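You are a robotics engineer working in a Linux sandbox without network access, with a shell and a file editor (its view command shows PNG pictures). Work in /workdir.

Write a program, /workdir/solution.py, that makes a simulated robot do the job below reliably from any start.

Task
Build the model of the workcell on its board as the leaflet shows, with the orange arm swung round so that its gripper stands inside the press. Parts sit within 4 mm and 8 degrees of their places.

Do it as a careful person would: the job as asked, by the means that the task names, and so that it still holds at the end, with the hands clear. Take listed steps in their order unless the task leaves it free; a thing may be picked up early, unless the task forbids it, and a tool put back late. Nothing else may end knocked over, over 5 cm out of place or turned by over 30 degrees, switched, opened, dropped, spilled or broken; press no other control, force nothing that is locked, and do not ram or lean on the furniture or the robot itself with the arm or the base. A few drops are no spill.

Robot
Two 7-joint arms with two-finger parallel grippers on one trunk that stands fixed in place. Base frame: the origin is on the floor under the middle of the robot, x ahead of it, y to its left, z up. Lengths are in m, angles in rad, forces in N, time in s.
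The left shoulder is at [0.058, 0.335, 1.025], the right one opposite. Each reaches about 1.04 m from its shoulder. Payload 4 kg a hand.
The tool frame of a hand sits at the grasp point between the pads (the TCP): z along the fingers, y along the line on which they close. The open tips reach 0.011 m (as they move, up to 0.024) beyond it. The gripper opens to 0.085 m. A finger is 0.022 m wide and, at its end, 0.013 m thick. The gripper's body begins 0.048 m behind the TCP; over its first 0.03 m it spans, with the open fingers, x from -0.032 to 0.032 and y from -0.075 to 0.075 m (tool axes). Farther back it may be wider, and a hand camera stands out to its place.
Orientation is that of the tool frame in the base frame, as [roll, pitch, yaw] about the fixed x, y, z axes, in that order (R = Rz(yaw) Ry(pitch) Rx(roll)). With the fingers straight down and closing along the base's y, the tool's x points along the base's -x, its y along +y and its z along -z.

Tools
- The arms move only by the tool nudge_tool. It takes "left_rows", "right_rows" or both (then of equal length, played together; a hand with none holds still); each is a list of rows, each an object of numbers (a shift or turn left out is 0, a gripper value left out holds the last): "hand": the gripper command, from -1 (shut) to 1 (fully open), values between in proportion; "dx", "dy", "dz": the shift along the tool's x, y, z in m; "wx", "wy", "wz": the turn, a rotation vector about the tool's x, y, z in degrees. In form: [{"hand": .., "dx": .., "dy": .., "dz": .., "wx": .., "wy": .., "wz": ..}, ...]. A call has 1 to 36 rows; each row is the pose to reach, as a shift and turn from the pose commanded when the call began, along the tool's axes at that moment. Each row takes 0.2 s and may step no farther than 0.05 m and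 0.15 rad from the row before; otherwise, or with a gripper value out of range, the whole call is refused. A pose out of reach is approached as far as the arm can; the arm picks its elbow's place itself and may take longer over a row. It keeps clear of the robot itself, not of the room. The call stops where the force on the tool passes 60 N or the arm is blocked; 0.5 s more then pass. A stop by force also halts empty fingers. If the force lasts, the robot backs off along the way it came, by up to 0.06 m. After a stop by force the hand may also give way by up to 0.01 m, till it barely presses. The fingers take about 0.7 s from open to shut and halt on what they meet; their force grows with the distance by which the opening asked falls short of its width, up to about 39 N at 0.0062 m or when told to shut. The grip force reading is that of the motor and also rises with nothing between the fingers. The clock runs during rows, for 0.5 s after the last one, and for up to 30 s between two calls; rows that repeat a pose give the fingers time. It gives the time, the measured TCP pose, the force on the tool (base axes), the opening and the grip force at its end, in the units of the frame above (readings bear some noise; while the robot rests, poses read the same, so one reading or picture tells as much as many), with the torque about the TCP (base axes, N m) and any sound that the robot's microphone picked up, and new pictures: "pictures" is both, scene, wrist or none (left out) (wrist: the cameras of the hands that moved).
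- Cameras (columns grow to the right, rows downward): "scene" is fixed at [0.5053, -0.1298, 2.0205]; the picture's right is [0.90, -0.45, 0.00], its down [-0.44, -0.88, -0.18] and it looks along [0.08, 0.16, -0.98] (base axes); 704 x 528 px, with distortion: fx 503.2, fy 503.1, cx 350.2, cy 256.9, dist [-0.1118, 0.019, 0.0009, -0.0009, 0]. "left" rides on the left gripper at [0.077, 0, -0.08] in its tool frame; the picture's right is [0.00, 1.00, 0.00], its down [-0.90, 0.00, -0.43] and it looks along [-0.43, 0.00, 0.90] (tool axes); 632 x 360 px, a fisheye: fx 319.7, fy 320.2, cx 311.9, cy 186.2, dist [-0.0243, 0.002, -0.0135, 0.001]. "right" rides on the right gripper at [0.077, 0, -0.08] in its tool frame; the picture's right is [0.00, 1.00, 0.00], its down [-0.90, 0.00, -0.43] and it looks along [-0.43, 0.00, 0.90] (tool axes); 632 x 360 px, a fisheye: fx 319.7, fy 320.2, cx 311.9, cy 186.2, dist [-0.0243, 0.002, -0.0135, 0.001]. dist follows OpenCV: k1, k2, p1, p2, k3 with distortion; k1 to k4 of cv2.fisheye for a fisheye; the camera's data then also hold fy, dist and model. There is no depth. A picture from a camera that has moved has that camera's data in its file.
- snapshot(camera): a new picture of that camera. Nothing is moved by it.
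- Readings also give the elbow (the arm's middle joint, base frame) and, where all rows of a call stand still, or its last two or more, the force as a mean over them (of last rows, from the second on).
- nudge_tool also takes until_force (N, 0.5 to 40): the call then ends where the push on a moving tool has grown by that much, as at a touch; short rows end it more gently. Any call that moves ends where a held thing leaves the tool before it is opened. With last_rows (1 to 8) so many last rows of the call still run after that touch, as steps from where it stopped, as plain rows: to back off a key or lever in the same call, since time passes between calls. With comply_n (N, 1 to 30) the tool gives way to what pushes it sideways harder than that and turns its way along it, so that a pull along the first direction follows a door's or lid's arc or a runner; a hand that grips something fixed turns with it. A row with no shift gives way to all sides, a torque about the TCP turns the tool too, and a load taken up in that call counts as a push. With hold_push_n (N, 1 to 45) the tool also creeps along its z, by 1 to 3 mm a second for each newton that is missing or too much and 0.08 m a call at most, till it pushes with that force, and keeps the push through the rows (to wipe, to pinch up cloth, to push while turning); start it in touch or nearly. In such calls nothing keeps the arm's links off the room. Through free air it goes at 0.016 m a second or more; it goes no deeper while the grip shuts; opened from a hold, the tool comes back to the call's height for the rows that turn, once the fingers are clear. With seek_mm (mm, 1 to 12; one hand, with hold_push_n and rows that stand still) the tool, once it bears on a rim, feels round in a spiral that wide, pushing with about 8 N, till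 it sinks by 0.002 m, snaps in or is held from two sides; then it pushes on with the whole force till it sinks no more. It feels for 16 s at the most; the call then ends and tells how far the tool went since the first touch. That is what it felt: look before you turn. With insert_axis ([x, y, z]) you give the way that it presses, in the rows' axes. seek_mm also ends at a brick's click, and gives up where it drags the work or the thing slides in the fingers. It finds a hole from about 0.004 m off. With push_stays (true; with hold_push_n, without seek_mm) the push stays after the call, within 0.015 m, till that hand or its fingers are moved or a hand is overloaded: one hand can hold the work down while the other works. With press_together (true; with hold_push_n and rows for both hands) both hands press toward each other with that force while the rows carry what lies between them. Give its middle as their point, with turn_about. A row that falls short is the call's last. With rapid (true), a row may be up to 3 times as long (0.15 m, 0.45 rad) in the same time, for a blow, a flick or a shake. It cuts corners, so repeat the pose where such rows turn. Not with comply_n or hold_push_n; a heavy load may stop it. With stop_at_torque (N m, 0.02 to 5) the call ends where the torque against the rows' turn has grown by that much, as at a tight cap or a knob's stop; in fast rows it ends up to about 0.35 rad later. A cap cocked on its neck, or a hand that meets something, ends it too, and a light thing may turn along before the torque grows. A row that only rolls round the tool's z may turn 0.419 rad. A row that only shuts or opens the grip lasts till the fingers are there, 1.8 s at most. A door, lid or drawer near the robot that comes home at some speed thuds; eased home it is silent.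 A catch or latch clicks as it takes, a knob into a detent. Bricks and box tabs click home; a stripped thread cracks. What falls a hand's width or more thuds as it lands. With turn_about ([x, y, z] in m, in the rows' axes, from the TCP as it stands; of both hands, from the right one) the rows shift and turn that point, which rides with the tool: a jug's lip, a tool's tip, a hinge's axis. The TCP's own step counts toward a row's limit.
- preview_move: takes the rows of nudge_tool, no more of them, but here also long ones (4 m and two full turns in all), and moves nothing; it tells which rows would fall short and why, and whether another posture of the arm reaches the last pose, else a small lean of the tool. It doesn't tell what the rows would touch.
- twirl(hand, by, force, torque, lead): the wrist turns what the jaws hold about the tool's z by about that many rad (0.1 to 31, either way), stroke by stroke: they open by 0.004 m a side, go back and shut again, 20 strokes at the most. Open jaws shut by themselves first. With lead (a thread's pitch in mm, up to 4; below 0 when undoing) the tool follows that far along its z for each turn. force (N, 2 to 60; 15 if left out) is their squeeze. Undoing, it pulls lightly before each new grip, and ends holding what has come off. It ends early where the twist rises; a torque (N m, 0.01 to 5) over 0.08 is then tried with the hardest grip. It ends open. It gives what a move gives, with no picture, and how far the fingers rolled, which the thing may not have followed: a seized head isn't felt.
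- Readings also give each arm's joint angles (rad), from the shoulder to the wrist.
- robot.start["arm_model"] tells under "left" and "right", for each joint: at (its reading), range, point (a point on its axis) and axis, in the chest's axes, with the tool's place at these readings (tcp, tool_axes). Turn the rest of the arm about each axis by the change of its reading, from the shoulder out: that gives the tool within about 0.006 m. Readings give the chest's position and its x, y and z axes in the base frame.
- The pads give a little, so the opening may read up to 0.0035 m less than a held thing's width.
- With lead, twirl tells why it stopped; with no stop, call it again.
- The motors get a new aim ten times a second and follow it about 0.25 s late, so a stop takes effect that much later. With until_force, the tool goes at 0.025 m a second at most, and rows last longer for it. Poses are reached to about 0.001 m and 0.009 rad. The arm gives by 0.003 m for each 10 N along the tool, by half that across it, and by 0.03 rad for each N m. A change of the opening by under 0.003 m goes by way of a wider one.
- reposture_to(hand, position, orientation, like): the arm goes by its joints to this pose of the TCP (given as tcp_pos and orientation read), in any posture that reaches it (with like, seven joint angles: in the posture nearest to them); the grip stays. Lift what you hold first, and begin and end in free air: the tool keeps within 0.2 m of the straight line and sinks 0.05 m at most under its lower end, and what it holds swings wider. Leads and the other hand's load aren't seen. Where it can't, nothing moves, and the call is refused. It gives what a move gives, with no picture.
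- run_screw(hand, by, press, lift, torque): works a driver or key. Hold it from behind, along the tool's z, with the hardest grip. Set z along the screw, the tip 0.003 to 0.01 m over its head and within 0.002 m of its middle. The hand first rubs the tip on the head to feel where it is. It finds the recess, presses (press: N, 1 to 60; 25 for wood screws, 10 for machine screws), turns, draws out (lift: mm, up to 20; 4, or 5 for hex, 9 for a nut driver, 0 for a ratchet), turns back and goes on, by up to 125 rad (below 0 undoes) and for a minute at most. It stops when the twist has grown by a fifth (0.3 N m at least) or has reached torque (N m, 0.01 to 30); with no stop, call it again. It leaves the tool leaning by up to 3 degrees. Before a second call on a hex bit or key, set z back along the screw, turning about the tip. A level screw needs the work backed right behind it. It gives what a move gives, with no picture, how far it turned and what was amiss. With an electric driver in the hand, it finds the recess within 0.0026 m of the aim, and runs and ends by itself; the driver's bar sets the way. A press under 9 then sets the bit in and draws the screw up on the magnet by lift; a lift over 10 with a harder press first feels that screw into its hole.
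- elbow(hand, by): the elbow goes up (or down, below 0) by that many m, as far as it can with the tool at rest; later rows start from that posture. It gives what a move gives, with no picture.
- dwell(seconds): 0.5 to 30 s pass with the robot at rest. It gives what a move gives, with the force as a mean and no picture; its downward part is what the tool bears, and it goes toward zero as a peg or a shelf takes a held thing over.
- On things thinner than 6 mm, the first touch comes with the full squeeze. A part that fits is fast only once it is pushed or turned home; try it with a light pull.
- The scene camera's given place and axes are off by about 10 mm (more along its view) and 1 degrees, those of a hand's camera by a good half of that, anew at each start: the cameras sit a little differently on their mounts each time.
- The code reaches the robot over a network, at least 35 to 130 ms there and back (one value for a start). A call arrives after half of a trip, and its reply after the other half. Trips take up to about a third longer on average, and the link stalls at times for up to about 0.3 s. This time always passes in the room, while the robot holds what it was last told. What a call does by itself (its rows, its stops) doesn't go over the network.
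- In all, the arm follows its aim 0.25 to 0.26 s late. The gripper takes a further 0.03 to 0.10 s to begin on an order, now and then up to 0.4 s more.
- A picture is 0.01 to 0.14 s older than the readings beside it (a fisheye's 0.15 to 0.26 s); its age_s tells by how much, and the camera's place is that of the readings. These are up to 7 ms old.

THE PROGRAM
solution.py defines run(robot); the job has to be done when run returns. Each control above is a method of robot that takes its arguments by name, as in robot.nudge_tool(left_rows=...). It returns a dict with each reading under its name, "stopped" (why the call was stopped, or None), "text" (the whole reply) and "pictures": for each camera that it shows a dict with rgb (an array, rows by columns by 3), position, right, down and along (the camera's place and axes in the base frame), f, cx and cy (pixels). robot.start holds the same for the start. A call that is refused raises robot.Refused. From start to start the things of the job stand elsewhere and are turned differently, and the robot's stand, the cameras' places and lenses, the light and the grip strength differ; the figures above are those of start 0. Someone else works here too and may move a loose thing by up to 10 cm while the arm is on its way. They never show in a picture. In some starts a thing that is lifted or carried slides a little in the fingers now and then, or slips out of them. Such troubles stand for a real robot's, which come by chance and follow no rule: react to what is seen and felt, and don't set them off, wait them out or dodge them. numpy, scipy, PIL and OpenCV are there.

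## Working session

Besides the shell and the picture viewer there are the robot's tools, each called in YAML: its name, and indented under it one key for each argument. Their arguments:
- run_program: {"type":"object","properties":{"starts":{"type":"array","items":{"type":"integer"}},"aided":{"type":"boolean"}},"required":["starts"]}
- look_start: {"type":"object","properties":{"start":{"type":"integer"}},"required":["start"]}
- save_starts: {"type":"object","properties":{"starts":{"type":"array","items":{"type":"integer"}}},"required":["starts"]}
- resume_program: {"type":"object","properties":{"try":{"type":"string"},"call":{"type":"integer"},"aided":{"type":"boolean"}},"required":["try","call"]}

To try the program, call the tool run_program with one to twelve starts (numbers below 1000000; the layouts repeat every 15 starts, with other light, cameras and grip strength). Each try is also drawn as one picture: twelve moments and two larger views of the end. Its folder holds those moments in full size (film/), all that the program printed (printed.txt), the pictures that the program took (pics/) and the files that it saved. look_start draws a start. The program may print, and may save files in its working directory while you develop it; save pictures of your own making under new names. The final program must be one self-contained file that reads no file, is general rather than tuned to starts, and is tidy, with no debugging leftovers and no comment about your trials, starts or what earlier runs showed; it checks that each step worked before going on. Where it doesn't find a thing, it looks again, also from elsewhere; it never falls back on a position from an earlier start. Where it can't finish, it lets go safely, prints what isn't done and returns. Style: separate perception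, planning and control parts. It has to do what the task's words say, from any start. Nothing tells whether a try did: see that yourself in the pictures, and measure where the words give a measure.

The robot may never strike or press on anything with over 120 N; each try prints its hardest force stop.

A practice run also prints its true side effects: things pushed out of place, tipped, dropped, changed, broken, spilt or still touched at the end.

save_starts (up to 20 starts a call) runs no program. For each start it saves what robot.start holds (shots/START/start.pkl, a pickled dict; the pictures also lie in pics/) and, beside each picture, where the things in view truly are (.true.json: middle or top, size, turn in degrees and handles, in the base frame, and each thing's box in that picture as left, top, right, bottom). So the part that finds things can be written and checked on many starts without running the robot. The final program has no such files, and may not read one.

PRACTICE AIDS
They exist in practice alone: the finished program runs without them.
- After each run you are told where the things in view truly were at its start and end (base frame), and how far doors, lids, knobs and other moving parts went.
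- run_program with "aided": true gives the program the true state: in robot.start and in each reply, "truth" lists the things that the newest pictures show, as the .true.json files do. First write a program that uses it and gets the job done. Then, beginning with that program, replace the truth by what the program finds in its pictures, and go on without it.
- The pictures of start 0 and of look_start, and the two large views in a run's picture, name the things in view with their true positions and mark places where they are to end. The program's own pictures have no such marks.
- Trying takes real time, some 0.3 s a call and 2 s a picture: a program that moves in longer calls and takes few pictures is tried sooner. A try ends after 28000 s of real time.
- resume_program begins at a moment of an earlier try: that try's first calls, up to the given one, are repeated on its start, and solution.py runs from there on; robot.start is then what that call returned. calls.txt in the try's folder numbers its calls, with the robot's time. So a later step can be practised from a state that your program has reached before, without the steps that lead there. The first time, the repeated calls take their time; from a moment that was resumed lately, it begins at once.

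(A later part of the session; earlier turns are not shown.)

```bash
cd /workdir; cat src/40_control.py | head -420
```

```text
# ======================================================================================
# Control
# ======================================================================================

class Trouble(Exception):
    """A step did not work out."""


class Arm:
    """One arm with its hand and camera."""

    def __init__(self, robot, side):
        self.robot, self.side, self.sign = robot, side, 1 if side == "left" else -1
        self._read(robot.start)
        picture = robot.start["pictures"][side]
        axes = Rotation.from_matrix(np.transpose([picture["right"], picture["down"], picture["along"]]))
        self.mount = inverse(self.tool) @ frame(picture["position"], rotation=axes.as_matrix())
        self.rest, self.parked, self.wood = frame((0.42, self.sign * 0.45, 1.1), rotation=attitude(0)), False, None

    def _read(self, reply):
        rotation = Rotation.from_euler("xyz", reply[f"{self.side}_orientation"]).as_matrix()
        self.tool = frame(reply[f"{self.side}_tcp_pos"], rotation=rotation)
        self.gap, self.stopped = reply[f"{self.side}_finger_gap"], reply["stopped"]
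        self.joints = reply[f"{self.side}_joint angles"]
        roll = -self.sign * np.degrees(self.joints[6])
        self.heading = roll + wrap(heading_and_swing(self.tool)[0] - roll)

    def _play(self, start, poses, gap=None, **options):
        rows = []
        for pose in poses:
            local = inverse(start) @ pose
            values = np.r_[local[:3, 3], np.degrees(turn_of(local))].tolist()
            rows.append(dict(zip(("dx", "dy", "dz", "wx", "wy", "wz"), values)))
            if gap is not None:
                rows[-1]["hand"] = float(np.clip(2 * gap / WIDEST - 1, -1, 1))
        self.parked = False
        try:
            self._read(self.robot.nudge_tool(**{f"{self.side}_rows": rows}, **options))
        except self.robot.Refused as refusal:
            raise Trouble(str(refusal)) from refusal

    def move(self, path, pace=0.04, gap=None, **options):
        """Goes through some tool poses at a pace in metres a row. False if the robot stopped on the way."""
        path = [self.tool, *path]
        steps = [step_between(a, b) for a, b in zip(path, path[1:])]
        effort = np.cumsum([0] + [max(np.linalg.norm(step[:3]), np.linalg.norm(step[3:]) / 3.3, 1e-9) for step in steps])
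        poses = []
        for mark in np.interp(np.linspace(0, effort[-1], int(effort[-1] / pace) + 2), effort, np.arange(len(path))):
            index = min(int(mark), len(steps) - 1)
            poses.append(moved(path[index], steps[index] * (mark - index), path[index][:3, 3]))
        for first in range(0, len(poses) - 1, 22):
            self._play(poses[first], poses[first + 1:first + 23], gap, **options)
            if self.stopped:
                return False
        return True

    def _untwist(self):
        """If the wrist has flipped over, rises into free air and takes up the usual posture again."""
        if abs(self.joints[4]) < 2.3 and self.joints[5] > 0:
            return
        self.move([within_reach(self.side, shifted(self.tool, UP * max(1.03 - self.tool[2, 3], 0)))], 0.025)
        usual = [*self.robot.start[f"{self.side}_joint angles"][:6], 0.0]
        angles = Rotation.from_matrix(self.rest[:3, :3]).as_euler("xyz").tolist()
        with contextlib.suppress(self.robot.Refused):
            self._read(self.robot.reposture_to(
                hand=self.side, position=self.rest[:3, 3].tolist(), orientation=angles, like=usual))

    def travel(self, scene, end, points, pace=0.04, gap=None):
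        """Goes to a tool pose over the things on the bench."""
        for _ in range(2):
            self._untwist()
            for leg in route(scene, self.side, self.tool, self.heading, end, points):
                if not self.move(leg[1:], pace, gap):
                    raise Trouble(self.stopped)
            miss = step_between(self.tool, end)
            if np.linalg.norm(miss[:3]) < 8 * MM and np.linalg.norm(miss[3:]) < 0.045:
                return
        raise Trouble("the arm fell short")

    def set_gap(self, gap):
        self._play(self.tool, [self.tool], gap)

    def pushing(self, force):
        """The options of a move that keeps up a push straight down."""
        return dict(hold_push_n=force, insert_axis=(-self.tool[2, :3]).tolist())

    def press(self, force, **options):
        """Pushes straight down while the tool stands still."""
        self._play(self.tool, [self.tool] * 6, **self.pushing(force), **options)

    def look(self):
        self._read(self.robot.dwell(seconds=0.5))
        picture = self.robot.snapshot(camera=self.side)["pictures"][self.side]
        return View(picture, self.tool, self.gap, self.tool @ self.mount, self.wood)

    def park(self, scene):
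        if not self.parked:
            self.travel(scene, self.rest, hand_points(WIDEST))
            self.parked = True


class Builder:
    """Surveys the bench, then fits the parts one after the other and checks each."""

    ATTEMPTS = 20

    def __init__(self, robot):
        self.arms = {side: Arm(robot, side) for side in SIDES}
        self.scene, self.load, self.last_seen, self.dropped = None, None, {}, False

    def _other(self, side):
        return self.arms[SIDES[1 - SIDES.index(side)]]

    def _use(self, side):
        """One arm works at a time; the other waits aside."""
        self._other(side).park(self.scene)
        return self.arms[side]

    def _view(self, side, target, distance, heading=0, lean=25):
        arm = self._use(side)
        pose = lookout(self.scene, side, arm.mount, np.asarray(target), distance, heading, lean)
        arm.travel(self.scene, pose, hand_points(WIDEST), gap=WIDEST)
        return arm.look()

    # ---- finding things

    def _first_sight(self):
        """Looks along the bench till the board shows."""
        middle = BENCH.mean(0)
        for side, x, y in (("left", -0.08, 0.1), ("left", 0, 0.35), ("right", -0.08, -0.1), ("right", 0, -0.35)):
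            view = self._view(side, middle + [x, y, 0], 0.35)
            fit = find_board(view)
            if fit:
                return side, view, fit
        raise Trouble("the board was not found")

    def _sweep(self, side, centre):
        """Views of one arm's half of the bench, from above."""
        sign = self.arms[side].sign
        return [self._view(side, centre + [x, sign * y, 0], 0.32) for x, y in ((-0.1, 0.29), (0.02, 0.42), (0.18, 0.3))]

    def survey(self):
        """Finds the board, calibrates both cameras on it and finds the parts."""
        side, view, first = self._first_sight()
        centre, taken = first.pose[:3, 3], [(side, view)]
        for side in sorted(SIDES, key=lambda other: other != side):
            sign = self.arms[side].sign
            views = [self._view(side, centre + [0, sign * 0.08, 0], 0.35)] if side != taken[0][0] else []
            views += self._sweep(side, centre)
            views.append(self._view(side, centre + [0, sign * 0.05, 0], 0.3, -sign * 80, 55))
            views.append(self._view(side, centre + [0, sign * 0.07, 0], 0.26, sign * 80, -10))
            taken += [(side, view) for view in views]
        sightings = [(side, view, fit) for side, view in taken if (fit := find_board(view, first.pose))]
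        board, mounts = calibrate(sightings, {side: arm.mount for side, arm in self.arms.items()})
        for side, arm in self.arms.items():
            views = [view for taker, view in taken if taker == side]
            arm.mount, arm.wood = mounts[side], wood_colour(views, board)
            for view in views:
                view.pose, view.wood = view.tool @ arm.mount, arm.wood
        self.scene = Scene(board)
        self.scene.find_all([view for _, view in taken])

    def _lose(self, name, place=None):
        pose = self.scene.poses.pop(name, None)
        self.scene.fitted.discard(name)
        self.last_seen[name] = apply(pose, shape_of(name).middle) if place is None else place

    def _views_around(self, centre):
        """Steadied views of a point on the board from four sides."""
        views = []
        for side in sorted(SIDES, key=lambda side: self.arms[side].parked):
            sign = self.arms[side].sign
            views += [self._view(side, centre + [0, sign * 0.06, 0], 0.3, -sign * heading, lean)
                      for heading, lean in ((80, 55), (0, 25))]
        for view in views:
            self.scene.steady(view)
        return views

    def _views_aslant(self, place):
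        """Steadied close views of a point from above and from two sides, as far as an arm can take them."""
        side, views = "left" if place[1] > 0 else "right", []
        for choices in (((-55, 55), (-80, 55), (100, -5)), ((0, 25),), ((55, 55), (80, 55), (-100, -5))):
            for heading, lean in choices:
                if strain(side, lookout(self.scene, side, self.arms[side].mount, place, 0.24, heading, lean)) < 3.5:
                    views.append(self._view(side, place, 0.24, heading, lean))
                    self.scene.steady(views[-1])
                    break
        return views

    def _reliefs(self, name):
        """Ever wider looks for a part: around where it was last seen, then all over the bench."""
        centre, views = self.scene.poses["board"][:3, 3], []
        if name in self.last_seen:
            near = np.r_[self.last_seen[name][:2], self.scene.table]
            for x, y in ((-0.06, -0.05), (0.05, 0.05), (0.08, -0.08), (-0.08, 0.08)):
                views.append(self._view("left" if near[1] > 0 else "right", near + [x, y, 0], 0.32))
                self.scene.steady(views[-1])
                if len(views) % 2 == 0:
                    yield Relief(views, near[:2] - 0.16, near[:2] + 0.16, 0.12), FALLEN if views[2:] else [LYING]
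        for side in SIDES:
            views += self._sweep(side, centre)
            views += [self._view(side, centre + [x, self.arms[side].sign * 0.08, 0], 0.32) for x in (-0.07, 0.12)]
        yield Relief(views, *BENCH[:, :2], 0.12, 3 * MM), FALLEN

    def _confirm(self, name, views):
        """Makes sure by more views, from aslant, of a part that has been sighted, and of the way it lies."""
        place = apply(self.scene.poses[name], shape_of(name).middle)
        views = self._views_aslant(place) + best_views(views, shape_of(name), self.scene.poses[name], (), 4)
        return self.scene.find(name, Relief(views, place[:2] - 0.025, place[:2] + 0.025, 0.12), FALLEN)

    def _search(self, name):
        """Looks for a missing part, first in its goal if it was near that."""
        scene, askew = self.scene, None
        if name in self.last_seen and scene.at_goal(name, self.last_seen[name]):
            views = self._views_around(scene.goal(name)[:3, 3])
            if scene.check(name, views):
                return
            askew = scene.poses.get(name)
            if askew is not None and self._confirm(name, views):
                return
        for relief, ways in self._reliefs(name):
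            if scene.find(name, relief, ways) and self._confirm(name, relief.views):
                return
        if askew is None:
            raise Trouble(f"the {name} was not found")
        scene.poses[name] = askew

    def _watch(self, view, load=()):
        """Takes note of loose parts that are no longer where they were."""
        gone = self.scene.gone(view, load)
        for name in gone:
            self._lose(name)
        return gone

    def inspect(self):
        """Looks at the model from all sides. Parts that are out of place count as loose again."""
        scene, self.dropped = self.scene, False
        views = self._views_around(scene.poses["board"][:3, 3] + 0.05 * UP)
        for name in scene.unsettled(views):
            if not (scene.at_goal(name, scene.poses[name][:3, 3]) and scene.check(name, views)):
                print(f"{name}: it is out of place")
                scene.fitted.discard(name)

    # ---- one carry

    def _take(self, arm, transfer):
        scene, name, grip, shape = self.scene, transfer.name, transfer.grip, shape_of(transfer.name)
        for _ in range(3):
            pose = scene.poses[name]
            back = backed_off(transfer.aligned(pose) @ grip.pose, shape, pose)
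            arm.travel(scene, within_reach(arm.side, back), hand_points(round(transfer.opening, 3)), gap=transfer.opening)
            view = arm.look()
            if gone := self._watch(view):
                raise Trouble(f"not where it was: {', '.join(gone)}")
            fit = scene.refit(name, [view], slack([3, 3, 0.5], [0.2, 0.2, 3]), (10, 6, 4, 2, 2))
            if fit.support < 0.45:
                self._lose(name)
                raise Trouble("it does not show where it was")
            scene.poses[name] = scene.settled(name, fit.pose)
            if np.linalg.norm(apply(fit.pose, grip.spot) - apply(pose, grip.spot)) < 5 * MM:
                break
        pose = transfer.aligned(scene.poses[name])
        tool = pose @ grip.pose
        back = shifted(tool, way_back(tool) * (arm.tool - tool)[2, 3] / way_back(tool)[2])
        try:
            self._close_in(arm, transfer, within_reach(arm.side, back), tool)
        except Trouble:
            self._lose(name)
            raise
        del scene.poses[name]
        self._hold(arm, transfer, pose, slack([2, 2, 0.7], [0.2, 0.2, 1.5]))

    def _close_in(self, arm, transfer, back, tool):
        """Goes in to a part and shuts the hand. Comes out again if that does not hold it."""
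        if not arm.move([back, tool], 0.02, until_force=7):
            arm.move([back], 0.02)
            raise Trouble("the fingers met something")
        arm.set_gap(0)
        if abs(arm.gap - transfer.grip.width) > min(5 * MM, 0.6 * transfer.grip.width):
            arm.set_gap(transfer.opening)
            arm.move([back], 0.02)
            raise Trouble("the grip missed")

    def _hold(self, arm, transfer, pose, stiffness):
        """Sees how a part has come to lie between the pads, from its pose before they shut."""
        view, closing = arm.look(), arm.tool[:3, 1]
        centred = shifted(pose, closing * ((arm.tool[:3, 3] - apply(pose, transfer.grip.spot)) @ closing))
        self.load, self.scene.held = Load(transfer.name, view, centred, stiffness, self.scene.things()), transfer.name

    def _hand_over(self, giver, transfer):
        """Holds the load up and lets the other hand take it."""
        taker, onward, shape = self._other(giver.side), transfer.onward, self.load.shape
        self._carry(giver, transfer.goal)
        view = giver.look()
        if not (self.load.unmoved(view) or self.load.follow(view)) or giver.gap < transfer.grip.width / 2:
            raise Trouble("it is not in the hand as it was")
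        pose = self.load.seen_from(view.pose)
        taker.travel(self.scene, drawn_back(pose @ onward.grip.pose, 0.11), hand_points(WIDEST), gap=onward.opening)
        for distance in (0.07, 0.045):
            taker.move([drawn_back(pose @ onward.grip.pose, distance)], 0.02)
            pose = locate(taker.look(), shape, pose, giver.tool, [(hand_shape(round(giver.gap, 3)), giver.tool)])
        tool = pose @ onward.grip.pose
        self._close_in(taker, onward, drawn_back(tool, 0.045), tool)
        giver.set_gap(release_gap(transfer.grip))
        giver.move([drawn_back(giver.tool, 0.08)], 0.015)
        self._hold(taker, onward, pose, slack([2, 1, 2], [1, 1.5, 1], taker.tool[:3, :3]))

    def _held(self, arm):
        """The load's pose in the tool frame."""
        return self.load.seen_from(arm.mount)

    def _carry(self, arm, pose):
        held = self._held(arm)
        points = np.vstack([hand_points(round(arm.gap, 3)), apply(held, self.load.shape.face_points)])
        self._use(arm.side).travel(self.scene, within_reach(arm.side, pose @ inverse(held)), points, 0.025)

    def _witness(self, arm, transfer):
        """A hand sees a fence only edge-on. Brings the other to look on then, and gives that arm."""
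        if kind_of(transfer.name) != "fence" or not transfer.final:
            return None
        other = self._other(arm.side)
        target = transfer.goal[:3, 3] + [-0.2, other.sign * 0.02, 0.03]
        pose = lookout(self.scene, other.side, other.mount, target, 0.26, -other.sign * 75, 35)
        other.travel(self.scene, pose, hand_points(WIDEST), gap=WIDEST)
        return other

    def _behold(self, arm, witness):
        """Steadied views of a hand and its witness, and the shapes and poses of that hand and its load."""
        views = [each.look() for each in (arm, witness) if each]
        load = [(self.load.shape, self.load.seen_from(views[0].pose))] if self.load else []
        for view in views:
            self.scene.steady(view, load)
        hand = views[0].pose @ inverse(arm.mount)
        return views, [(hand_shape(round(arm.gap, 3)), hand)] * bool(witness)

    def _glance(self, arm):
        """A view from a little higher up."""
        tool = arm.tool
        arm.move([within_reach(arm.side, shifted(tool, 0.04 * UP))], 0.02)
        view = arm.look()
        arm.move([tool], 0.02)
        return view

    def _measure(self, arm, transfer, witness):
        """The load's pose and its goal, as the newest pictures show them."""
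        scene, name, load = self.scene, transfer.name, self.load
        views, _ = self._behold(arm, witness)
        if kind_of(name) == "fence":
            found = not witness or load.follow_from_aside(*views, scene.things())
        elif not (found := load.unmoved(views[0])):
            higher = self._glance(arm)
            views, _ = self._behold(arm, witness)
            found = load.follow(views[0], higher)
        if not found or arm.gap < transfer.grip.width / 2:
            raise Trouble("it is not in the hand as it was")
        pose, base = load.seen_from(views[0].pose), JOINTS[name].base
        if not transfer.final:
            return pose, transfer.goal
        if base != "board":
            loose = base == "forearm"
            stiffness = slack([1.5, 1.5, 0.5], [0.2, 0.2, 1.5]) if loose else slack([0.5, 0.5, 0.3], [0.1, 0.1, 1])
            fit = scene.refit(base, views, stiffness, (5, 3, 2, 2), [(load.shape, pose)])
            if fit.support > 0.5:
                scene.poses[base] = fit.pose
        return pose, scene.nearest_goal(name, pose)

    def _line_up(self, arm, transfer, witness, height, turn=0.0, tolerance=1.3 * MM):
        """Brings the load to a height above its goal. Gives the tool pose that would seat it."""
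        for look in range(5):
            pose, goal = self._measure(arm, transfer, witness)
            step = step_between(pose, turned(goal, turn, goal[:3, 3]))
            if np.linalg.norm(step[3:5]) < np.radians(0.6):
                step[3:5] = 0
            seated = moved(arm.tool, step, pose[:3, 3])
            errors = np.linalg.norm(step[:2]) + self.load.shape.radius * np.linalg.norm(step[3:]) / 2
            if look == 4 or (errors < tolerance and abs(step[2] + height) < 3 * MM):
                break
            above = shifted(seated, UP * max(-step[2], height + 3 * MM))
            if not arm.move([above, shifted(seated, UP * height)], 0.003):
                raise Trouble(arm.stopped)
        return seated

    def _push_in(self, arm, seated, depth, seek):
        """Lowers the load and presses on it; on a rim it may feel for the way in. True if it went in."""
        arm.move([shifted(seated, UP * (depth + 1.5 * MM)), shifted(seated, -2 * MM * UP)], 0.002, until_force=4)
        for options in [{}] + [{"seek_mm": 3}] * seek:
            if arm.gap > 1.5 * MM:
                arm.press(5, **options)
                if arm.tool[2, 3] - seated[2, 3] < depth / 2:
                    return True
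        return False

    def _slip_on(self, arm, seated, depth):
        """Lowers the gripper onto its peg and jiggles it home. True if it went on.

        Under a push the peg yields down and forward, so the socket starts ahead of it, and a miss is seen, not felt."""
        def follow(*way):
            inward = -self.scene.outward()
            path = [shifted(seated, (inward * ahead + UP * height) * MM) for ahead, height in way]
            return arm.move(path, 0.0013, until_force=4)

        follow((2.2, depth / MM + 1), (2.2, 4), (0.8, 2))
        if not self.load.shows_peg(arm.look()):
            return False
        for _ in range(2):
            if follow((2.5, -2), (-1.5, -3.5), (2, -3.5), (0, -3)):
                break
        return True

    def _insert(self, arm, transfer, witness):
        """Puts the load into its place; where it catches, lifts it and lines it up anew."""
        name, depth = transfer.name, JOINTS[transfer.name].depth * MM
        for number, twist in enumerate(np.degrees(np.array([0, 0, 1, -1, 2, -2]) * 0.7 * MM / self.load.shape.radius)):
            seated = self._line_up(arm, transfer, witness, depth + 3 * MM, twist)
            if name == "gripper":
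                entered = self._slip_on(arm, seated, depth)
            else:
                entered = self._push_in(arm, seated, depth, seek=number > 0)
```

```bash
cd /workdir; sed -n 420,560p src/40_control.py
```

```text
                entered = self._push_in(arm, seated, depth, seek=number > 0)
            if arm.gap < transfer.grip.width / 2:
                raise Trouble("it has left the hand")
            if entered:
                return
            if not arm.move([shifted(arm.tool, UP * (seated[2, 3] + depth + 8 * MM - arm.tool[2, 3]))], 0.005):
                raise Trouble(arm.stopped)
        raise Trouble("it does not go in")

    def _swing(self, arm):
        """With the gripper on its peg and still in hand, swings the orange arm to the middle of the press."""
        aside = np.cross(UP, self.scene.outward())
        miss = (self.scene.poses["press"] - self.scene.goal("gripper"))[:3, 3] @ aside
        if abs(miss) > MM:
            arm.move([shifted(arm.tool, aside * miss)], 0.002, until_force=5)

    def _release(self, arm, grip, pose):
        arm.set_gap(release_gap(grip))
        name, self.load, self.scene.held = self.load.name, None, None
        self.scene.poses[name] = pose
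        arm.move([within_reach(arm.side, backed_off(arm.tool, shape_of(name), pose))], 0.015)

    def _set_down(self, arm, grip, floor):
        """Lowers the load till it touches something or its underside is just below a height, and lets go."""
        lowest = apply(arm.tool @ self._held(arm), self.load.shape.corners)[:, 2].min()
        arm.move([shifted(arm.tool, UP * (floor - 4 * MM - lowest))], 0.004, until_force=3)
        self._release(arm, grip, self.scene.settled(self.load.name, arm.tool @ self._held(arm)))

    def _put(self, arm, transfer):
        scene, name = self.scene, transfer.name
        self._carry(arm, shifted(transfer.goal, UP * (14 + JOINTS[name].depth * transfer.final) * MM))
        witness = self._witness(arm, transfer)
        if not transfer.final:
            self._line_up(arm, transfer, witness, 12 * MM, tolerance=5 * MM)
            self._set_down(arm, transfer.grip, apply(transfer.goal, self.load.shape.corners)[:, 2].min())
            return
        self._insert(arm, transfer, witness)
        if name == "gripper":
            self._swing(arm)
        self._release(arm, transfer.grip, scene.nearest_goal(name, transfer.goal))
        if name == "gripper":
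            views = self._views_around(transfer.goal[:3, 3])
            seated = scene.check("forearm", views) and scene.check(name, views)
        else:
            seated = scene.check(name, *self._behold(arm, witness))
        if not seated:
            self._lose(name, transfer.goal[:3, 3])
            raise Trouble("it does not show in its place")

    def _recover(self, arm, transfer):
        """After a trouble: a part that is still held is put down, one that has slipped out is missing."""
        name = transfer.name
        if arm.gap > 1.5 * MM:
            try:
                self._carry(arm, shifted(Planner(self.scene, name).put_back(transfer), 25 * MM * UP))
            except Trouble as trouble:
                print(f"{name}: {trouble}")
        if arm.gap > 1.5 * MM:
            self._set_down(arm, transfer.grip, self.scene.table)
        else:
            self.load = self.scene.held = None
            self._lose(name, arm.tool[:3, 3])
            self.dropped = True
            arm.move([within_reach(arm.side, shifted(arm.tool, way_back(arm.tool) * 0.04))], 0.015)

    def _drag(self, name):
        """Pulls a part that cannot be gripped out into the open, under the fingertips."""
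        drag = Planner(self.scene, name).drag()
        if drag is None:
            self._lose(name)
            raise Trouble("no way to grip it was found")
        arm = self._use(drag.side)
        above = within_reach(arm.side, shifted(drag.tool, way_back(drag.tool) * 0.03))
        arm.travel(self.scene, above, hand_points(drag.gap), gap=drag.gap)
        arm.move([shifted(drag.tool, 5 * MM * UP), shifted(drag.tool, -8 * MM * UP)], 0.005, until_force=3)
        place = apply(self.scene.poses[name], shape_of(name).middle) - arm.tool[:3, 3]
        arm.move([shifted(arm.tool, shift) for shift in drag.shifts], 0.01, **arm.pushing(5))
        self._lose(name, place + arm.tool[:3, 3])
        arm.move([within_reach(arm.side, shifted(arm.tool, way_back(arm.tool) * 0.04))], 0.015)

    def _step(self, name, barred):
        """Finds what is missing, or else carries a part once."""
        scene = self.scene
        scene.catch_up()
        if missing := [other for other in JOINTS if other not in scene.poses]:
            return self._search(missing[0])
        if self.dropped and scene.fitted:
            return self.inspect()
        transfer = Planner(scene, name, barred).transfer() or clearance(scene, name)
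        if transfer is None:
            return self._drag(name)
        arm = self._use(transfer.side)
        try:
            self._take(arm, transfer)
            if transfer.onward:
                self._hand_over(arm, transfer)
                arm, transfer = self._other(arm.side), transfer.onward
            self._put(arm, transfer)
        except Trouble:
            barred += [transfer] * (transfer.name == name)
            if self.load:
                self._recover(arm, transfer)
            raise

    def build(self):
        """Works through the leaflet's steps till a last look finds all parts in place, or one part fails for good."""
        self.survey()
        tries, barred = collections.Counter(), collections.defaultdict(list)
        while True:
            if not self.undone():
                self.inspect()
            if not self.undone():
                return
            name = self.undone()[0]
            tries[name] += 1
            if tries[name] > self.ATTEMPTS:
                raise Trouble(f"the {name} could not be fitted")
            try:
                self._step(name, barred[name])
            except Trouble as trouble:
                print(f"{name}: {trouble}")

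    def undone(self):
        return [name for name in JOINTS if not self.scene or name not in self.scene.fitted]

    def finish(self):
        """Takes both hands out of the way."""
        for arm in self.arms.values():
            with contextlib.suppress(Trouble):
                arm.park(self.scene)


def run(robot):
    builder = Builder(robot)
    try:
        builder.build()
    except Trouble as trouble:
        print(f"Stopped: {trouble}")
    builder.finish()
    print(f"Not fitted: {', '.join(builder.undone())}" if builder.undone() else "The model is built.")
```

```bash
cd /workdir; cat src/30_plan.py
```

```text
# ======================================================================================
# Planning
# ======================================================================================

SIDES = ("left", "right")
SHOULDERS = {"left": np.array([0.059, 0.335, 1.025]), "right": np.array([0.059, -0.335, 1.025])}
UPPER_ARM, LOWER_ARM, HAND, REACH = 0.422, 0.3147, 0.3095, 0.731
WIDEST, CAMERA = 0.085, (0.077, 0, -0.08)


@dataclass
class Pinch:
    """Where pads can bear on a part (mm): their line of closing, the width, and how far the tips pass the spots.

    A shallow bite may fall short by some more, so that a leaning finger's corner stays clear."""
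    axis: int
    width: float
    spots: list
    bite: float
    cost: float = 0.0
    short: int = 4


def around(*spots):
    """The spots, mirrored in x and y."""
    return sorted({(x, y, spot[2]) for spot in spots for x, y in both(*spot[:2])})


PINCHES = {
    "conveyor": [Pinch(0, 41.6, [(0, 0, 44)], 14), Pinch(0, 41.6, around((0, 25, 44)), 14, 1.5),
                 Pinch(2, 49.6, around((5, 18, 24.8)), 10, 2), Pinch(2, 53.3, around((5, 48, 26.6)), 10, 3),
                 Pinch(0, 42, around((0, 25, 1.5)), 10, 3)],
    "vat": [Pinch(0, 49.8, [(0, 0, 72)], 14), Pinch(1, 59.6, [(0, 0, 72)], 14, 0.3),
            Pinch(0, 49.8, [(0, 0, 55)], 14, 1), Pinch(1, 59.6, [(0, 0, 55)], 14, 1.3),
            Pinch(0, 49.8, [(0, 0, 25)], 14, 2), Pinch(1, 59.6, [(0, 0, 25)], 14, 2.3)],
    "press": [Pinch(0, 43.2, [(0, 0, 63.5)], 5.5), Pinch(0, 48, around((0, 31, 100)), 14, 1.5),
              Pinch(0, 49.6, around((0, 18, 42), (0, 0, 42)), 12, 1), Pinch(1, 71.7, [(0, 0, 42)], 12, 2),
              Pinch(1, 70, around((20, 0, 90)), 10, 2)],
    "fence": [Pinch(1, 4, around((aside, 0, z)), 12, (aside / 40) ** 2 + (88 - z) / 50)
              for aside in (0, 15, 30) for z in (88, 78)]
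    + [Pinch(2, 16, around((0, 7, 8), (20, 7, 8)), 4.5, 1, 12)],
    "pedestal": [Pinch(axis, 43.8, [(0, 0, z)], 5.5, cost) for axis in (0, 1) for z, cost in ((16.5, 0), (6, 2))],
    "arm": [Pinch(1, 17.5, [(-11, 0, 50)], 5.5)] + [Pinch(axis, 37.8, [(0, 0, 15)], 6, 2) for axis in (0, 1)],
    "forearm": [Pinch(1, 19.3, [(0, 0, 9)], 6), Pinch(1, 14.3, [(-28, 0, 8)], 5, 1.5),
                Pinch(1, 14.3, [(-48, 0, 6.5)], 5, 3), Pinch(2, 13.6, [(-48, 0, 6.8)], 5, 2)],
    "gripper": [Pinch(1, 17.5, [(0, 0, 8)], 5), Pinch(1, 35.3, [(-55, 0, 4.5)], 3, 2.5, 8),
                Pinch(2, 10.6, [(-55, y, 5.3) for y in (-5, 5)], 9, 2)],
    "crown": [Pinch(0, 53.8, [(0, 0, 11)], 7), Pinch(0, 53.8, around((0, 20, 11)), 7, 2),
              Pinch(2, 19.6, around((18, 0, 9.8), (18, 25, 9.8)), 12, 3)],
    "cabinet": [Pinch(0, 23.6, [(0, 0, 26)], 11), Pinch(1, 51.5, [(0, 0, 26)], 11, 0.5),
                Pinch(1, 51.5, around((4, 0, 14), (4, 0, 26)), 8, 2, 0), Pinch(2, 39.5, around((4, 12, 20)), 8, 3, 0)]}


@dataclass
class Grip:
    """A way to hold a part: the tool's pose in the part's frame."""
    pose: np.ndarray
    spot: np.ndarray
    width: float
    cost: float


@dataclass
class Transfer:
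    """One carry: to the part's place if it is final, else to a spot to stand on or to the hand of an onward carry.

    The hand comes at a twist to the part, which the closing pads then take out."""
    name: str
    side: str
    grip: Grip
    opening: float
    goal: np.ndarray
    start: np.ndarray = None
    twist: float = 0.0
    final: bool = False
    onward: "Transfer" = None

    def aligned(self, pose):
        """The part's pose once the pads have closed on it."""
        return turned(pose, self.twist, apply(pose, self.grip.spot))


@dataclass
class Drag:
    """A pull of a part across the bench under the fingertips, from a tool pose through some shifts."""
    side: str
    tool: np.ndarray
    shifts: np.ndarray
    gap = 0.02


def in_boxes(points, boxes, margin=0.0):
    """For each box, whether any of the points lies in it or within a margin (mm) of it."""
    margin = np.asarray(margin) * MM
    return ((points[:, None] > boxes[:, 0] - margin) & (points[:, None] < boxes[:, 1] + margin)).all(2).any(0)


@functools.cache
def grips(kind):
    """All grips at which the shut hand touches the part with its pads, and with nothing else."""
    shape, found = SHAPES[kind], []
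    for pinch in PINCHES[kind]:
        width, closing = pinch.width * MM, np.eye(3)[pinch.axis]
        boxes, shorts = hand_boxes(width), range(0, 1 + pinch.short * (pinch.bite < 10), 2)
        for spot, angle in itertools.product(np.array(pinch.spots) * MM, np.radians(np.arange(0, 360, 5))):
            fingers = spin(closing * angle) @ np.roll(closing, 1)
            for line, short in itertools.product((closing, -closing), shorts):
                pose = frame(spot + fingers * ((pinch.bite - short) * MM - fingertip(width)),
                             rotation=np.c_[np.cross(line, fingers), line, fingers])
                if (not in_boxes(apply(inverse(pose), shape.face_points), boxes, -0.8).any()
                        and in_boxes(apply(inverse(pose), shape.points), boxes[:2], [-1.5, 1.5, -2.5]).all()):
                    found.append(Grip(pose, spot, width, pinch.cost + short / pinch.bite))
    return found


@functools.cache
def hand_points(gap):
    """Points all over the hand, in its tool frame."""
    points = []
    for number, (low, high) in enumerate(hand_boxes(gap)):
        counts = np.ceil((high - low) / ((5 if number < 2 else 9) * MM)).astype(int) + 1
        cells = np.indices(counts).reshape(3, -1).T
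        points.append(low + (high - low) * cells[((cells == 0) | (cells == counts - 1)).any(1)] / (counts - 1))
    return np.vstack(points)


def excess(value, easy, limit):
    """A cost that is 0 up to an easy value, 1 at the limit and infinite beyond it."""
    share = np.maximum((value - easy) / (limit - easy), 0)
    return np.where(share > 1, np.inf, share ** 2)


def strain(side, tools):
    """A cost for how near an arm with its elbow up comes to its limits at each of some tool poses."""
    def angle(a, b):
        return np.degrees(np.arccos(np.clip((a * b).sum(-1), -1, 1)))

    camera, closing, fingers, places = np.moveaxis(tools[..., :3, :], -1, 0)
    reach = places - HAND * fingers - SHOULDERS[side]
    length, along = np.linalg.norm(reach, axis=-1), unit(reach)
    across = unit(np.cross(UP, along))
    bend = np.arccos(np.minimum((length ** 2 + LOWER_ARM ** 2 - UPPER_ARM ** 2) / (2 * length * LOWER_ARM), 1))
    lower_arm = along * np.cos(bend)[..., None] + np.cross(across, along) * np.sin(bend)[..., None]
    hinge, flex, lean = unit(np.cross(lower_arm, fingers)), angle(lower_arm, fingers), angle(fingers, -UP)
    return (excess(length, 0.70, REACH) + excess(angle(across, hinge), 70, 110) + excess(flex, 35, 12)
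            + excess(flex, 100, 113) + excess(angle(-hinge, closing), 110, 155)
            + excess(angle(closing, -np.eye(3)[1]), 100, 140) + 2.5 * excess(lean, 0, 78)
            + excess(angle(camera, UP), 90, 135))


def within_reach(side, tool):
    """The tool pose, drawn level toward the shoulder if it is too far out."""
    reach = tool[:3, 3] - HAND * tool[:3, 2] - SHOULDERS[side]
    room = np.sqrt(max(REACH ** 2 - reach[2] ** 2, 0.1))
    return shifted(tool, np.r_[unit(reach[:2]) * min(room - np.linalg.norm(reach[:2]), 0), 0])


def way_back(tools):
    """The direction in which the hand leaves a part."""
    return unit(0.4 * UP - tools[..., :3, 2])


def backed_off(tool, shape, pose):
    """The tool pose, drawn back till the fingertips are clear of a part."""
    tips, way = apply(tool, [0, 0, fingertip(0)]), way_back(tool)
    return shifted(tool, way * max(((apply(pose, shape.corners) - tips) @ way).max() + 15 * MM, 45 * MM))


def drawn_back(tool, distance):
    return shifted(tool, -distance * tool[:3, 2])


def release_gap(grip):
    return min(grip.width + 13 * MM, WIDEST)


def taking_gap(grip):
    return min(grip.width + 22 * MM, WIDEST)


def cheapest(bounds, cost_of):
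    """The least of some results (cost, ...) that are slow to work out, given a lower bound for each cost."""
    best = (np.inf,)
    for index in np.argsort(bounds):
        if bounds[index] >= best[0]:
            break
        best = min(best, cost_of(index), key=lambda result: result[0])
    return best


def shortest_way(step_cost, end_cost, limit):
    """The cost and the cells of the cheapest way over a grid from (0, 0) to an end, if it is below a limit."""
    queue, seen, step_cost = [(0.0, False, [(0, 0)])], set(), functools.cache(step_cost)
    while queue and queue[0][0] < limit and step_cost((0, 0)) < np.inf:
        total, arrived, way = heapq.heappop(queue)
        if arrived:
            return total, way
        if way[-1] not in seen:
            seen.add(way[-1])
            heapq.heappush(queue, (total + end_cost(way[-1]), True, way))
            for i, j in itertools.product((-1, 0, 1), repeat=2):
                cell = (way[-1][0] + i, way[-1][1] + j)
                if cell not in seen:
                    heapq.heappush(queue, (total + step_cost(cell) * np.hypot(i, j), False, way + [cell]))
    return limit, None


class HeightMap:
    """The top of some things over a grid."""

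    CELL = 2 * MM

    def __init__(self, things, floor=0.0):
        points = np.vstack([np.zeros((1, 3)) + [*BENCH[:, :2].mean(0), floor]]
                           + [apply(pose, shape.points) for shape, pose in things])
        self.origin = points[:, :2].min(0) - 20 * self.CELL
        cells = np.round((points[:, :2] - self.origin) / self.CELL).astype(int)
        self.heights, self.grown = np.full(cells.max(0) + 20, floor, np.float32), {}
        np.maximum.at(self.heights, tuple(cells.T), points[:, 2])

    def lack(self, points, margin, headroom=None):
        """How far the points would have to rise to keep a margin (mm) from the things."""
        if margin not in self.grown:
            size = 2 * round(margin * MM / self.CELL) + 1
            self.grown[margin] = cv2.dilate(self.heights, cv2.getStructuringElement(cv2.MORPH_ELLIPSE, (size, size)))
        i, j = np.clip(((points[:, :2] - self.origin) / self.CELL + 0.5).astype(int), 0, np.array(self.heights.shape) - 1).T
        return (self.grown[margin][i, j] - points[:, 2]).max() + (margin if headroom is None else headroom) * MM


def blend(start, heading, end, count):
    """Tool poses from one to another, the heading going on from the given one and the wrist going straight."""
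    first, first_swing = heading_and_swing(start)
    last, last_swing = heading_and_swing(end)
    first = heading + wrap(first - heading)
    poses = []
    for share in np.linspace(0, 1, count + 1):
        rotation = attitude(first + (last - first) * share, first_swing + (last_swing - first_swing) * share)
        place, fingers = (start[:3, 2:] + (end[:3, 2:] - start[:3, 2:]) * share).T[::-1]
        poses.append(frame(place + HAND * (rotation[:, 2] - fingers) * [1, 1, 0], rotation=rotation))
    return poses


def obstacles(scene):
    """The top of all that is on the bench. While a part is missing, it might be anywhere."""
    unknown = max([2 * shape_of(name).radius for name in JOINTS if name not in scene.poses and name != scene.held],
                  default=0)
    return HeightMap(scene.things() + [(SHAPES["board"], scene.poses["board"])], scene.table + min(unknown, 0.13))


def route(scene, side, start, heading, end, points):
    """Legs of tool poses that go up, across and down, as low as is clear for points that ride with the tool."""
    turn = abs(heading_and_swing(end)[0] - heading) + np.degrees(np.linalg.norm(start[:3, 2] - end[:3, 2]))
    count = int(max(np.linalg.norm(end[:3, 3] - start[:3, 3]) / 0.015, turn / 4)) + 1
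    across = [within_reach(side, pose) for pose in blend(start, heading, end, count)]
    if scene:
        things = obstacles(scene)
        for _ in range(3):
            height = max(pose[2, 3] + things.lack(apply(pose, points), 20) for pose in across)
            across = [within_reach(side, shifted(pose, UP * max(height - pose[2, 3], 0))) for pose in across]

    def upright(tool, top):
        return [within_reach(side, shifted(tool, UP * rise)) for rise in np.linspace(0, top[2, 3] - tool[2, 3], 8)[1:-1]]

    legs = [[start, *upright(start, across[0]), across[0]], across, [across[-1], *upright(end, across[-1])[::-1], end]]
    return [leg for leg in legs if leg is across or np.linalg.norm(leg[0] - leg[-1]) > MM]


def lookout(scene, side, mount, target, distance, heading=0, lean=25):
    """A free tool pose from which the hand's camera looks at a point, as nearly as the arm reaches."""
    rotation = leaning(heading, lean)
    tool = within_reach(side, frame(target - rotation @ (mount[:3, 3] + mount[:3, 2] * distance), rotation=rotation))
    rise = obstacles(scene).lack(apply(tool, hand_points(WIDEST)), 20) if scene else 0
    return within_reach(side, shifted(tool, UP * max(rise, 0)))


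class Options:
    """The ways to take a part, or to put it down, by arm, grip and variant: lower bounds, and costs on demand."""

    def __init__(self, bounds, result):
        self.bounds = bounds.min(2)
        self.best = functools.cache(
            lambda arm, number: cheapest(bounds[arm, number], functools.partial(result, arm, number)))


class Planner:
    """Chooses how to carry one part: straight to its place, by way of a spot to stand on, or from hand to hand."""

    REGRIP, FLIP, HANDOVER = 4.0, 8.0, 10.0
    TURNS = np.array([frame(rotation=turn) for turn in Rotation.random(6000, 0).as_matrix()])

    def __init__(self, scene, name, barred=()):
        self.scene, self.name, self.kind, self.shape = scene, name, kind_of(name), shape_of(name)
        base = JOINTS[name].base
        self.base = [(shape_of(base), scene.poses[base])] * (base != "board")
        self.floor = HeightMap([(SHAPES["board"], scene.poses["board"])], scene.table)
        self.clutter = HeightMap(scene.things(name, base))
        self.grips = grips(self.kind)
        self.grip_poses = np.array([grip.pose for grip in self.grips])
        self.grip_costs = np.tile([grip.cost for grip in self.grips], (2, 1))
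        for old in barred:
            self.grip_costs[SIDES.index(old.side)] += 3 * (np.abs(self.grip_poses - old.grip.pose).max((1, 2)) < 0.1)

    def _crowding(self, points):
        if self.floor.lack(points, 4, 1.2) > 0:
            return np.inf
        tiers = ((20, 20, 0), (14, 14, 0.2), (10, 10, 0.6), (7, 7, 1.5), (4, 1.5, 4))
        return next((cost for *margins, cost in tiers if self.clutter.lack(points, *margins) <= 0), np.inf)

    def _access(self, side, grip, opening, pose, outline):
        """The cost of the hand's way in to a part, or out from it."""
        tool = pose @ grip.pose
        back = backed_off(tool, self.shape, pose)
        if np.linalg.norm(within_reach(side, back) - back) > 3 * MM:
            return np.inf
        points = apply(tool, hand_points(round(opening, 3)))
        points = np.vstack([points + (back - tool)[:3, 3] * share for share in (0, 0.4, 1)])
        if outline.lack(points, 4, 1.5) > 0:
            return np.inf
        return self._crowding(np.vstack([points, apply(tool, hand_points(round(grip.width, 3)))]))

    def _strains(self, tools):
        """Costs by arm for tool poses near the table, where the pads should close about level."""
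        corners = np.array([corner for low, high in hand_boxes(0.04) for corner in itertools.product(*zip(low, high))])
        lowest = (tools[..., 2, :3] @ corners.T).min(-1) + tools[..., 2, 3]
        costs = np.where(lowest > self.scene.table - 3 * MM, excess(np.abs(tools[..., 2, 1]), 0.1, 0.6), np.inf)
        return np.array([costs + strain(side, tools) for side in SIDES])

    def _picks(self, start, most_twist=0):
        """The Options to take the part from a pose."""
        outline = functools.cache(lambda: HeightMap([(self.shape, start), *self.base]))
        spots = apply(start, [grip.spot for grip in self.grips])
        twists = np.arange(-most_twist, most_twist + 1, 10)
        tools = np.array([frame(yaw=twist) @ start for twist in twists]) @ self.grip_poses[:, None]
        tools[..., :3, 3] += spots[:, None] - np.stack([apply(frame(yaw=twist), spots) for twist in twists], 1)
        bounds = self._strains(tools) + self.grip_costs[..., None] + np.abs(twists) / (25 if self.kind == "fence" else 8)

        def result(arm, number, variant):
            grip, twist, cost = self.grips[number], twists[variant], bounds[arm, number, variant]
            poses = [turned(start, twist * share, spots[number]) for share in (0.5, 1)]
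            if twist:
                cost += self._crowding(np.vstack([apply(pose, self.shape.edge_points) for pose in poses]) + 4 * MM * UP)
            openings = np.minimum(np.array([taking_gap(grip), release_gap(grip)]) + abs(twist) * MM, WIDEST)
            return cheapest([cost, cost + 0.5], lambda k: (
                cost + 0.5 * k + self._access(SIDES[arm], grip, openings[k], poses[1], outline()),
                dict(start=start, twist=twist, opening=openings[k])))

        return Options(bounds, result)

    def _places(self, goals):
        """The Options to put the part in one of some (pose, cost, is final) goals."""
        poses, costs, finals = map(np.array, zip(*goals))
        outline = functools.cache(lambda variant: HeightMap([(self.shape, poses[variant]), *self.base]))
        bounds = self._strains(poses @ self.grip_poses[:, None]) + costs
        if self.name == "gripper":  # It is fitted by sight through its socket, so the camera has to be above that.
            bounds[:, np.outer(unit((self.grip_poses @ [*CAMERA, 1])[:, :3])[:, 2] < 0.94, finals)] = np.inf

        def result(arm, number, variant):
            grip = self.grips[number]
            access = self._access(SIDES[arm], grip, release_gap(grip), poses[variant], outline(variant))
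            return bounds[arm, number, variant] + access, dict(goal=poses[variant], final=finals[variant])

        return Options(bounds, result)

    def _single_handed(self, picks, places):
        """The cost and the Transfer of the best carry by one hand."""
        def carry(index):
            arm, number = divmod(index, len(self.grips))
            pick = picks.best(arm, number)
            place = places.best(arm, number) if pick[0] < np.inf else pick
            if place[0] == np.inf:
                return place
            return pick[0] + place[0], Transfer(self.name, SIDES[arm], self.grips[number], **pick[1], **place[1])

        return cheapest((picks.bounds + places.bounds).ravel(), carry)

    def _assorted(self, options, arm):
        """Some of an arm's options whose grips differ well from each other, as (grip, cost, details)."""
        found = []
        for number in np.argsort(options.bounds[arm])[:np.isfinite(options.bounds[arm]).sum()]:
            differences = np.abs(self.grip_poses[found] - self.grip_poses[number]) * [1, 1, 1, 20]
            if (differences.max((1, 2)) > 0.2).all() and options.best(arm, number)[0] < np.inf:
                found.append(number)
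        return [(self.grips[number], *options.best(arm, number)) for number in found]

    def _meeting(self, arm, giving, taking):
        """The cost and the pose in which an arm best holds the part up for the other hand."""
        boxes = np.vstack([hand_boxes(taking.width), hand_boxes(taking_gap(taking))])
        boxes[:, 0, 2] -= 0.03
        giver = np.vstack([hand_points(round(gap, 3)) for gap in (giving.width, release_gap(giving))])
        if in_boxes(apply(inverse(taking.pose) @ giving.pose, giver), boxes, 7).any():
            return (np.inf,)
        poses = self.TURNS @ frame(-(giving.spot + taking.spot) / 2)
        poses = poses[poses[:, 1, :3] @ unit((giving.pose - taking.pose)[:3, 2]) * (2 * arm - 1) > 0.85]
        points = np.vstack([self.shape.edge_points, apply(giving.pose, giver), apply(taking.pose, hand_points(WIDEST))])

        def cost_of(poses):
            return sum(strain(SIDES[hand], poses @ drawn_back(grip.pose, back)) / 4
                       for hand, grip in ((arm, giving), (1 - arm, taking)) for back in (0, 0.1))

        def at(aside):
            there = poses + frame([*self.scene.poses["board"][:2, 3] + [0, aside], self.scene.table + 0.1]) - np.eye(4)
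            pose = there[cost_of(there).argmin()]
            rise = max(heights.lack(apply(pose, points), 30) for heights in (self.floor, self.clutter))
            pose = shifted(pose, UP * max(rise, 0))
            return cost_of(pose) + 5 * (pose[2, 3] - self.scene.table), pose

        return min(map(at, (-0.3, -0.2, -0.1)), key=lambda result: result[0])

    def _two_handed(self, picks, places):
        """The cost and the Transfer of the best carry with a handover."""
        pairs = [(arm, pick, place) for arm in range(2)
                 for pick, place in itertools.product(self._assorted(picks, arm), self._assorted(places, 1 - arm))
                 if -0.8 < pick[0].pose[:3, 2] @ place[0].pose[:3, 2] < 0.3]
        bounds = [self.HANDOVER + pick[1] + place[1] + place[0].cost for _, pick, place in pairs]

        def carry(index):
            arm, (giving, _, pick), (taking, _, place) = pairs[index]
            cost, *pose = self._meeting(arm, giving, taking)
            onward = Transfer(self.name, SIDES[1 - arm], taking, taking_gap(taking), **place)
            return bounds[index] + cost, pose and Transfer(self.name, SIDES[arm], giving, goal=pose[0], onward=onward, **pick)

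        return cheapest(bounds, carry)

    def _stages(self, spots=None):
        """Poses in which the part can be stood; unless told where, on the board's middle or where parts have stood."""
        board, stages, things = self.scene.poses["board"], [], HeightMap(self.scene.things(self.name))
        if spots is None:
            spots = [*apply(board, [(x * MM, 30 * MM, 0) for x in (-30, 20, 70)]), *self.scene.spots]
        for spot, yaw in itertools.product(spots, yaw_of(board) + np.arange(0, 360, 30)):
            pose = frame(spot, yaw) @ frame(-self.shape.middle * [1, 1, 0])
            points = apply(pose, self.shape.edge_points)
            feet = apply(inverse(board), points[points[:, 2] < spot[2] + MM] - 2 * MM * UP)
            flat = (SHAPES["board"].depth(feet) < 0).all() or spot[2] < board[2, 3] - 5 * MM
            if flat and things.lack(points, 14) < 0 and self.floor.lack(points, 10, 0) < MM:
                stages.append(pose)
        return stages

    def put_back(self, transfer):
        """A pose in which a held part can be put down with the grip that it is in; by choice, where it was."""
        def cost_of(pose):
            return (self._strains(pose @ transfer.grip.pose)[SIDES.index(transfer.side)]
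                    + np.linalg.norm(step_between(transfer.goal, pose))
                    + self._access(transfer.side, transfer.grip, release_gap(transfer.grip), pose,
                                   HeightMap([(self.shape, pose)])))

        start = transfer.goal if transfer.start is None else transfer.aligned(transfer.start)
        if transfer.start is not None and not self.scene.at_goal(self.name, start[:3, 3]):
            return start
        return min([start, *self._stages()], key=lambda pose: 99 if pose is start else cost_of(pose))

    def _turning(self, pose):
        return np.linalg.norm(step_between(self.scene.poses[self.name], pose)[3:]) / 1.5

    def transfer(self):
        """The first carry of the cheapest way to the part's place, or None."""
        start, goal = self.scene.poses[self.name], self.scene.goal(self.name)
        finals = [goal @ frame(yaw=turn) for turn in range(0, 360, PERIODS[self.kind])]
        goals = [(pose, self._turning(pose) + self.FLIP * (number > 0 and tilt_of(start) < 135), True)
                 for number, pose in enumerate(finals)]
        most_twist = 0 if self.scene.on_board(start[:3, 3]) else 20
        if self.kind == "fence":
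            most_twist *= 3 * (tilt_of(start) < 10)
        picks, places = self._picks(start, most_twist), self._places(goals)
        best = self._single_handed(picks, places)
        if best[0] > 2 * self.REGRIP:
            stages = [(stage, self.REGRIP + self._turning(stage) + self._single_handed(self._picks(stage), places)[0])
                      for stage in self._stages() if np.linalg.norm(stage - start) > 0.03]
            places = self._places(goals + [(stage, cost, False) for stage, cost in stages if cost < np.inf])
            best = self._single_handed(picks, places)
        if best[0] > 2 * self.HANDOVER:
            best = min(best, self._two_handed(picks, places), key=lambda result: result[0])
        self.cost = best[0]
        return best[1] if best[0] < np.inf else None

    def aside(self, place):
        """A carry to a free spot of the table, well away from a place, or None."""
        low, high = self.scene.extent
        spots = np.mgrid[low[0]:high[0]:0.05, low[1]:high[1]:0.05, :1].reshape(3, -1).T + self.scene.table * UP
        stages = self._stages(spots[np.abs(np.linalg.norm(spots - place, axis=1) - 0.22) < 0.06])
        if not stages:
            return None
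        picks = self._picks(self.scene.poses[self.name])
        places = self._places([(stage, self._turning(stage), False) for stage in stages])
        best = self._single_handed(picks, places)
        best = best if best[0] < np.inf else self._two_handed(picks, places)
        self.cost = best[0]
        return best[1] if best[0] < np.inf else None

    def _ease(self, pose):
        """The cost of the easiest grip on the part in a pose on the table, which has to be free there."""
        (low, high), middle = self.scene.extent, apply(pose, self.shape.middle)[:2]
        if (middle != middle.clip(low, high)).any() or self._crowding(apply(pose, self.shape.points) + 2 * MM * UP):
            return np.inf
        picks = self._picks(pose)
        return cheapest(picks.bounds.ravel(), lambda index: picks.best(*divmod(index, len(self.grips))))[0]

    def drag(self, cell=0.01):
        """A Drag to where the part is easy to grip, or None."""
        start = self.scene.poses[self.name]
        top, lying = HeightMap([(self.shape, start)]), self.scene.laid_down(self.name, start, self.scene.table)
        outline = np.maximum(apply(start, self.shape.edge_points[::4]), [-9, -9, self.scene.table]) + 4 * MM * UP
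        core = outline + unit(outline.mean(0) - outline) * [1, 1, 0] * 9 * MM

        @functools.cache
        def end_cost(place):
            eligible = np.abs(place).max() > 3 and not np.mod(place, 3).any()
            return self._ease(shifted(lying, np.r_[place, 0] * cell)) if eligible else np.inf

        @functools.cache
        def rubbing(place):
            meets = [max(heights.lack(points + np.r_[place, 0] * cell, margin, 0) for heights in (self.floor, self.clutter))
                     for points, margin in ((core, 0), (outline, 4))]
            return np.inf if meets[0] > 0 else 4 if meets[1] > 0 else 1

        def step_cost(side, tool, hand, place):
            shift, cost = np.r_[place, 0] * cell, rubbing(place)
            cost += strain(side, shifted(tool, shift)) if cost < np.inf else 0
            return (cost + self._crowding(hand + shift + 2 * MM * UP)) / 20 if cost < np.inf else cost

        self.cost, best = 20, None
        shares = np.array([(x, 0, z) for x in (0, -0.2, 0.2) for z in (0.1, -0.1, 0.3, -0.3)])
        spots = apply(start, self.shape.middle + shares * (self.shape.high - self.shape.low))
        for spot, lean, heading, side in itertools.product(spots, (0, 15, 22, 30, 38, 46, 55), (0, -25, 25), SIDES):
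            tool = drawn_back(frame(spot, rotation=leaning(heading, lean)), fingertip(Drag.gap))
            tool = shifted(tool, UP * top.lack(apply(tool, hand_points(Drag.gap)), 0))
            hand = apply(tool, hand_points(Drag.gap))
            cost, way = shortest_way(functools.partial(step_cost, side, tool, hand), end_cost, self.cost - 0.5)
            if way:
                self.cost, best = cost, Drag(side, tool, np.c_[way, np.zeros(len(way))] * cell)
        return best


def clearance(scene, name):
    """A carry that takes a loose neighbour away from a part that is hemmed in, or from its place; or None."""
    shape = shape_of(name)
    points = KDTree(np.vstack([apply(pose, shape.points)[:, :2] for pose in (scene.poses[name], scene.goal(name))]))
    gaps = {other: points.query(apply(scene.poses[other], shape_of(other).points)[:, :2])[0].min()
            for other in JOINTS if other != name and other not in scene.fitted}
    neighbours, bare = [other for other in sorted(gaps, key=gaps.get) if gaps[other] < 0.07], copy.copy(scene)
    bare.poses = {other: pose for other, pose in scene.poses.items() if other not in neighbours}
    if not neighbours or not Planner(bare, name).transfer():
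        return None
    place = apply(scene.poses[name], shape.middle)
    return next(filter(None, (Planner(scene, other).aside(place) for other in neighbours)), None)
```

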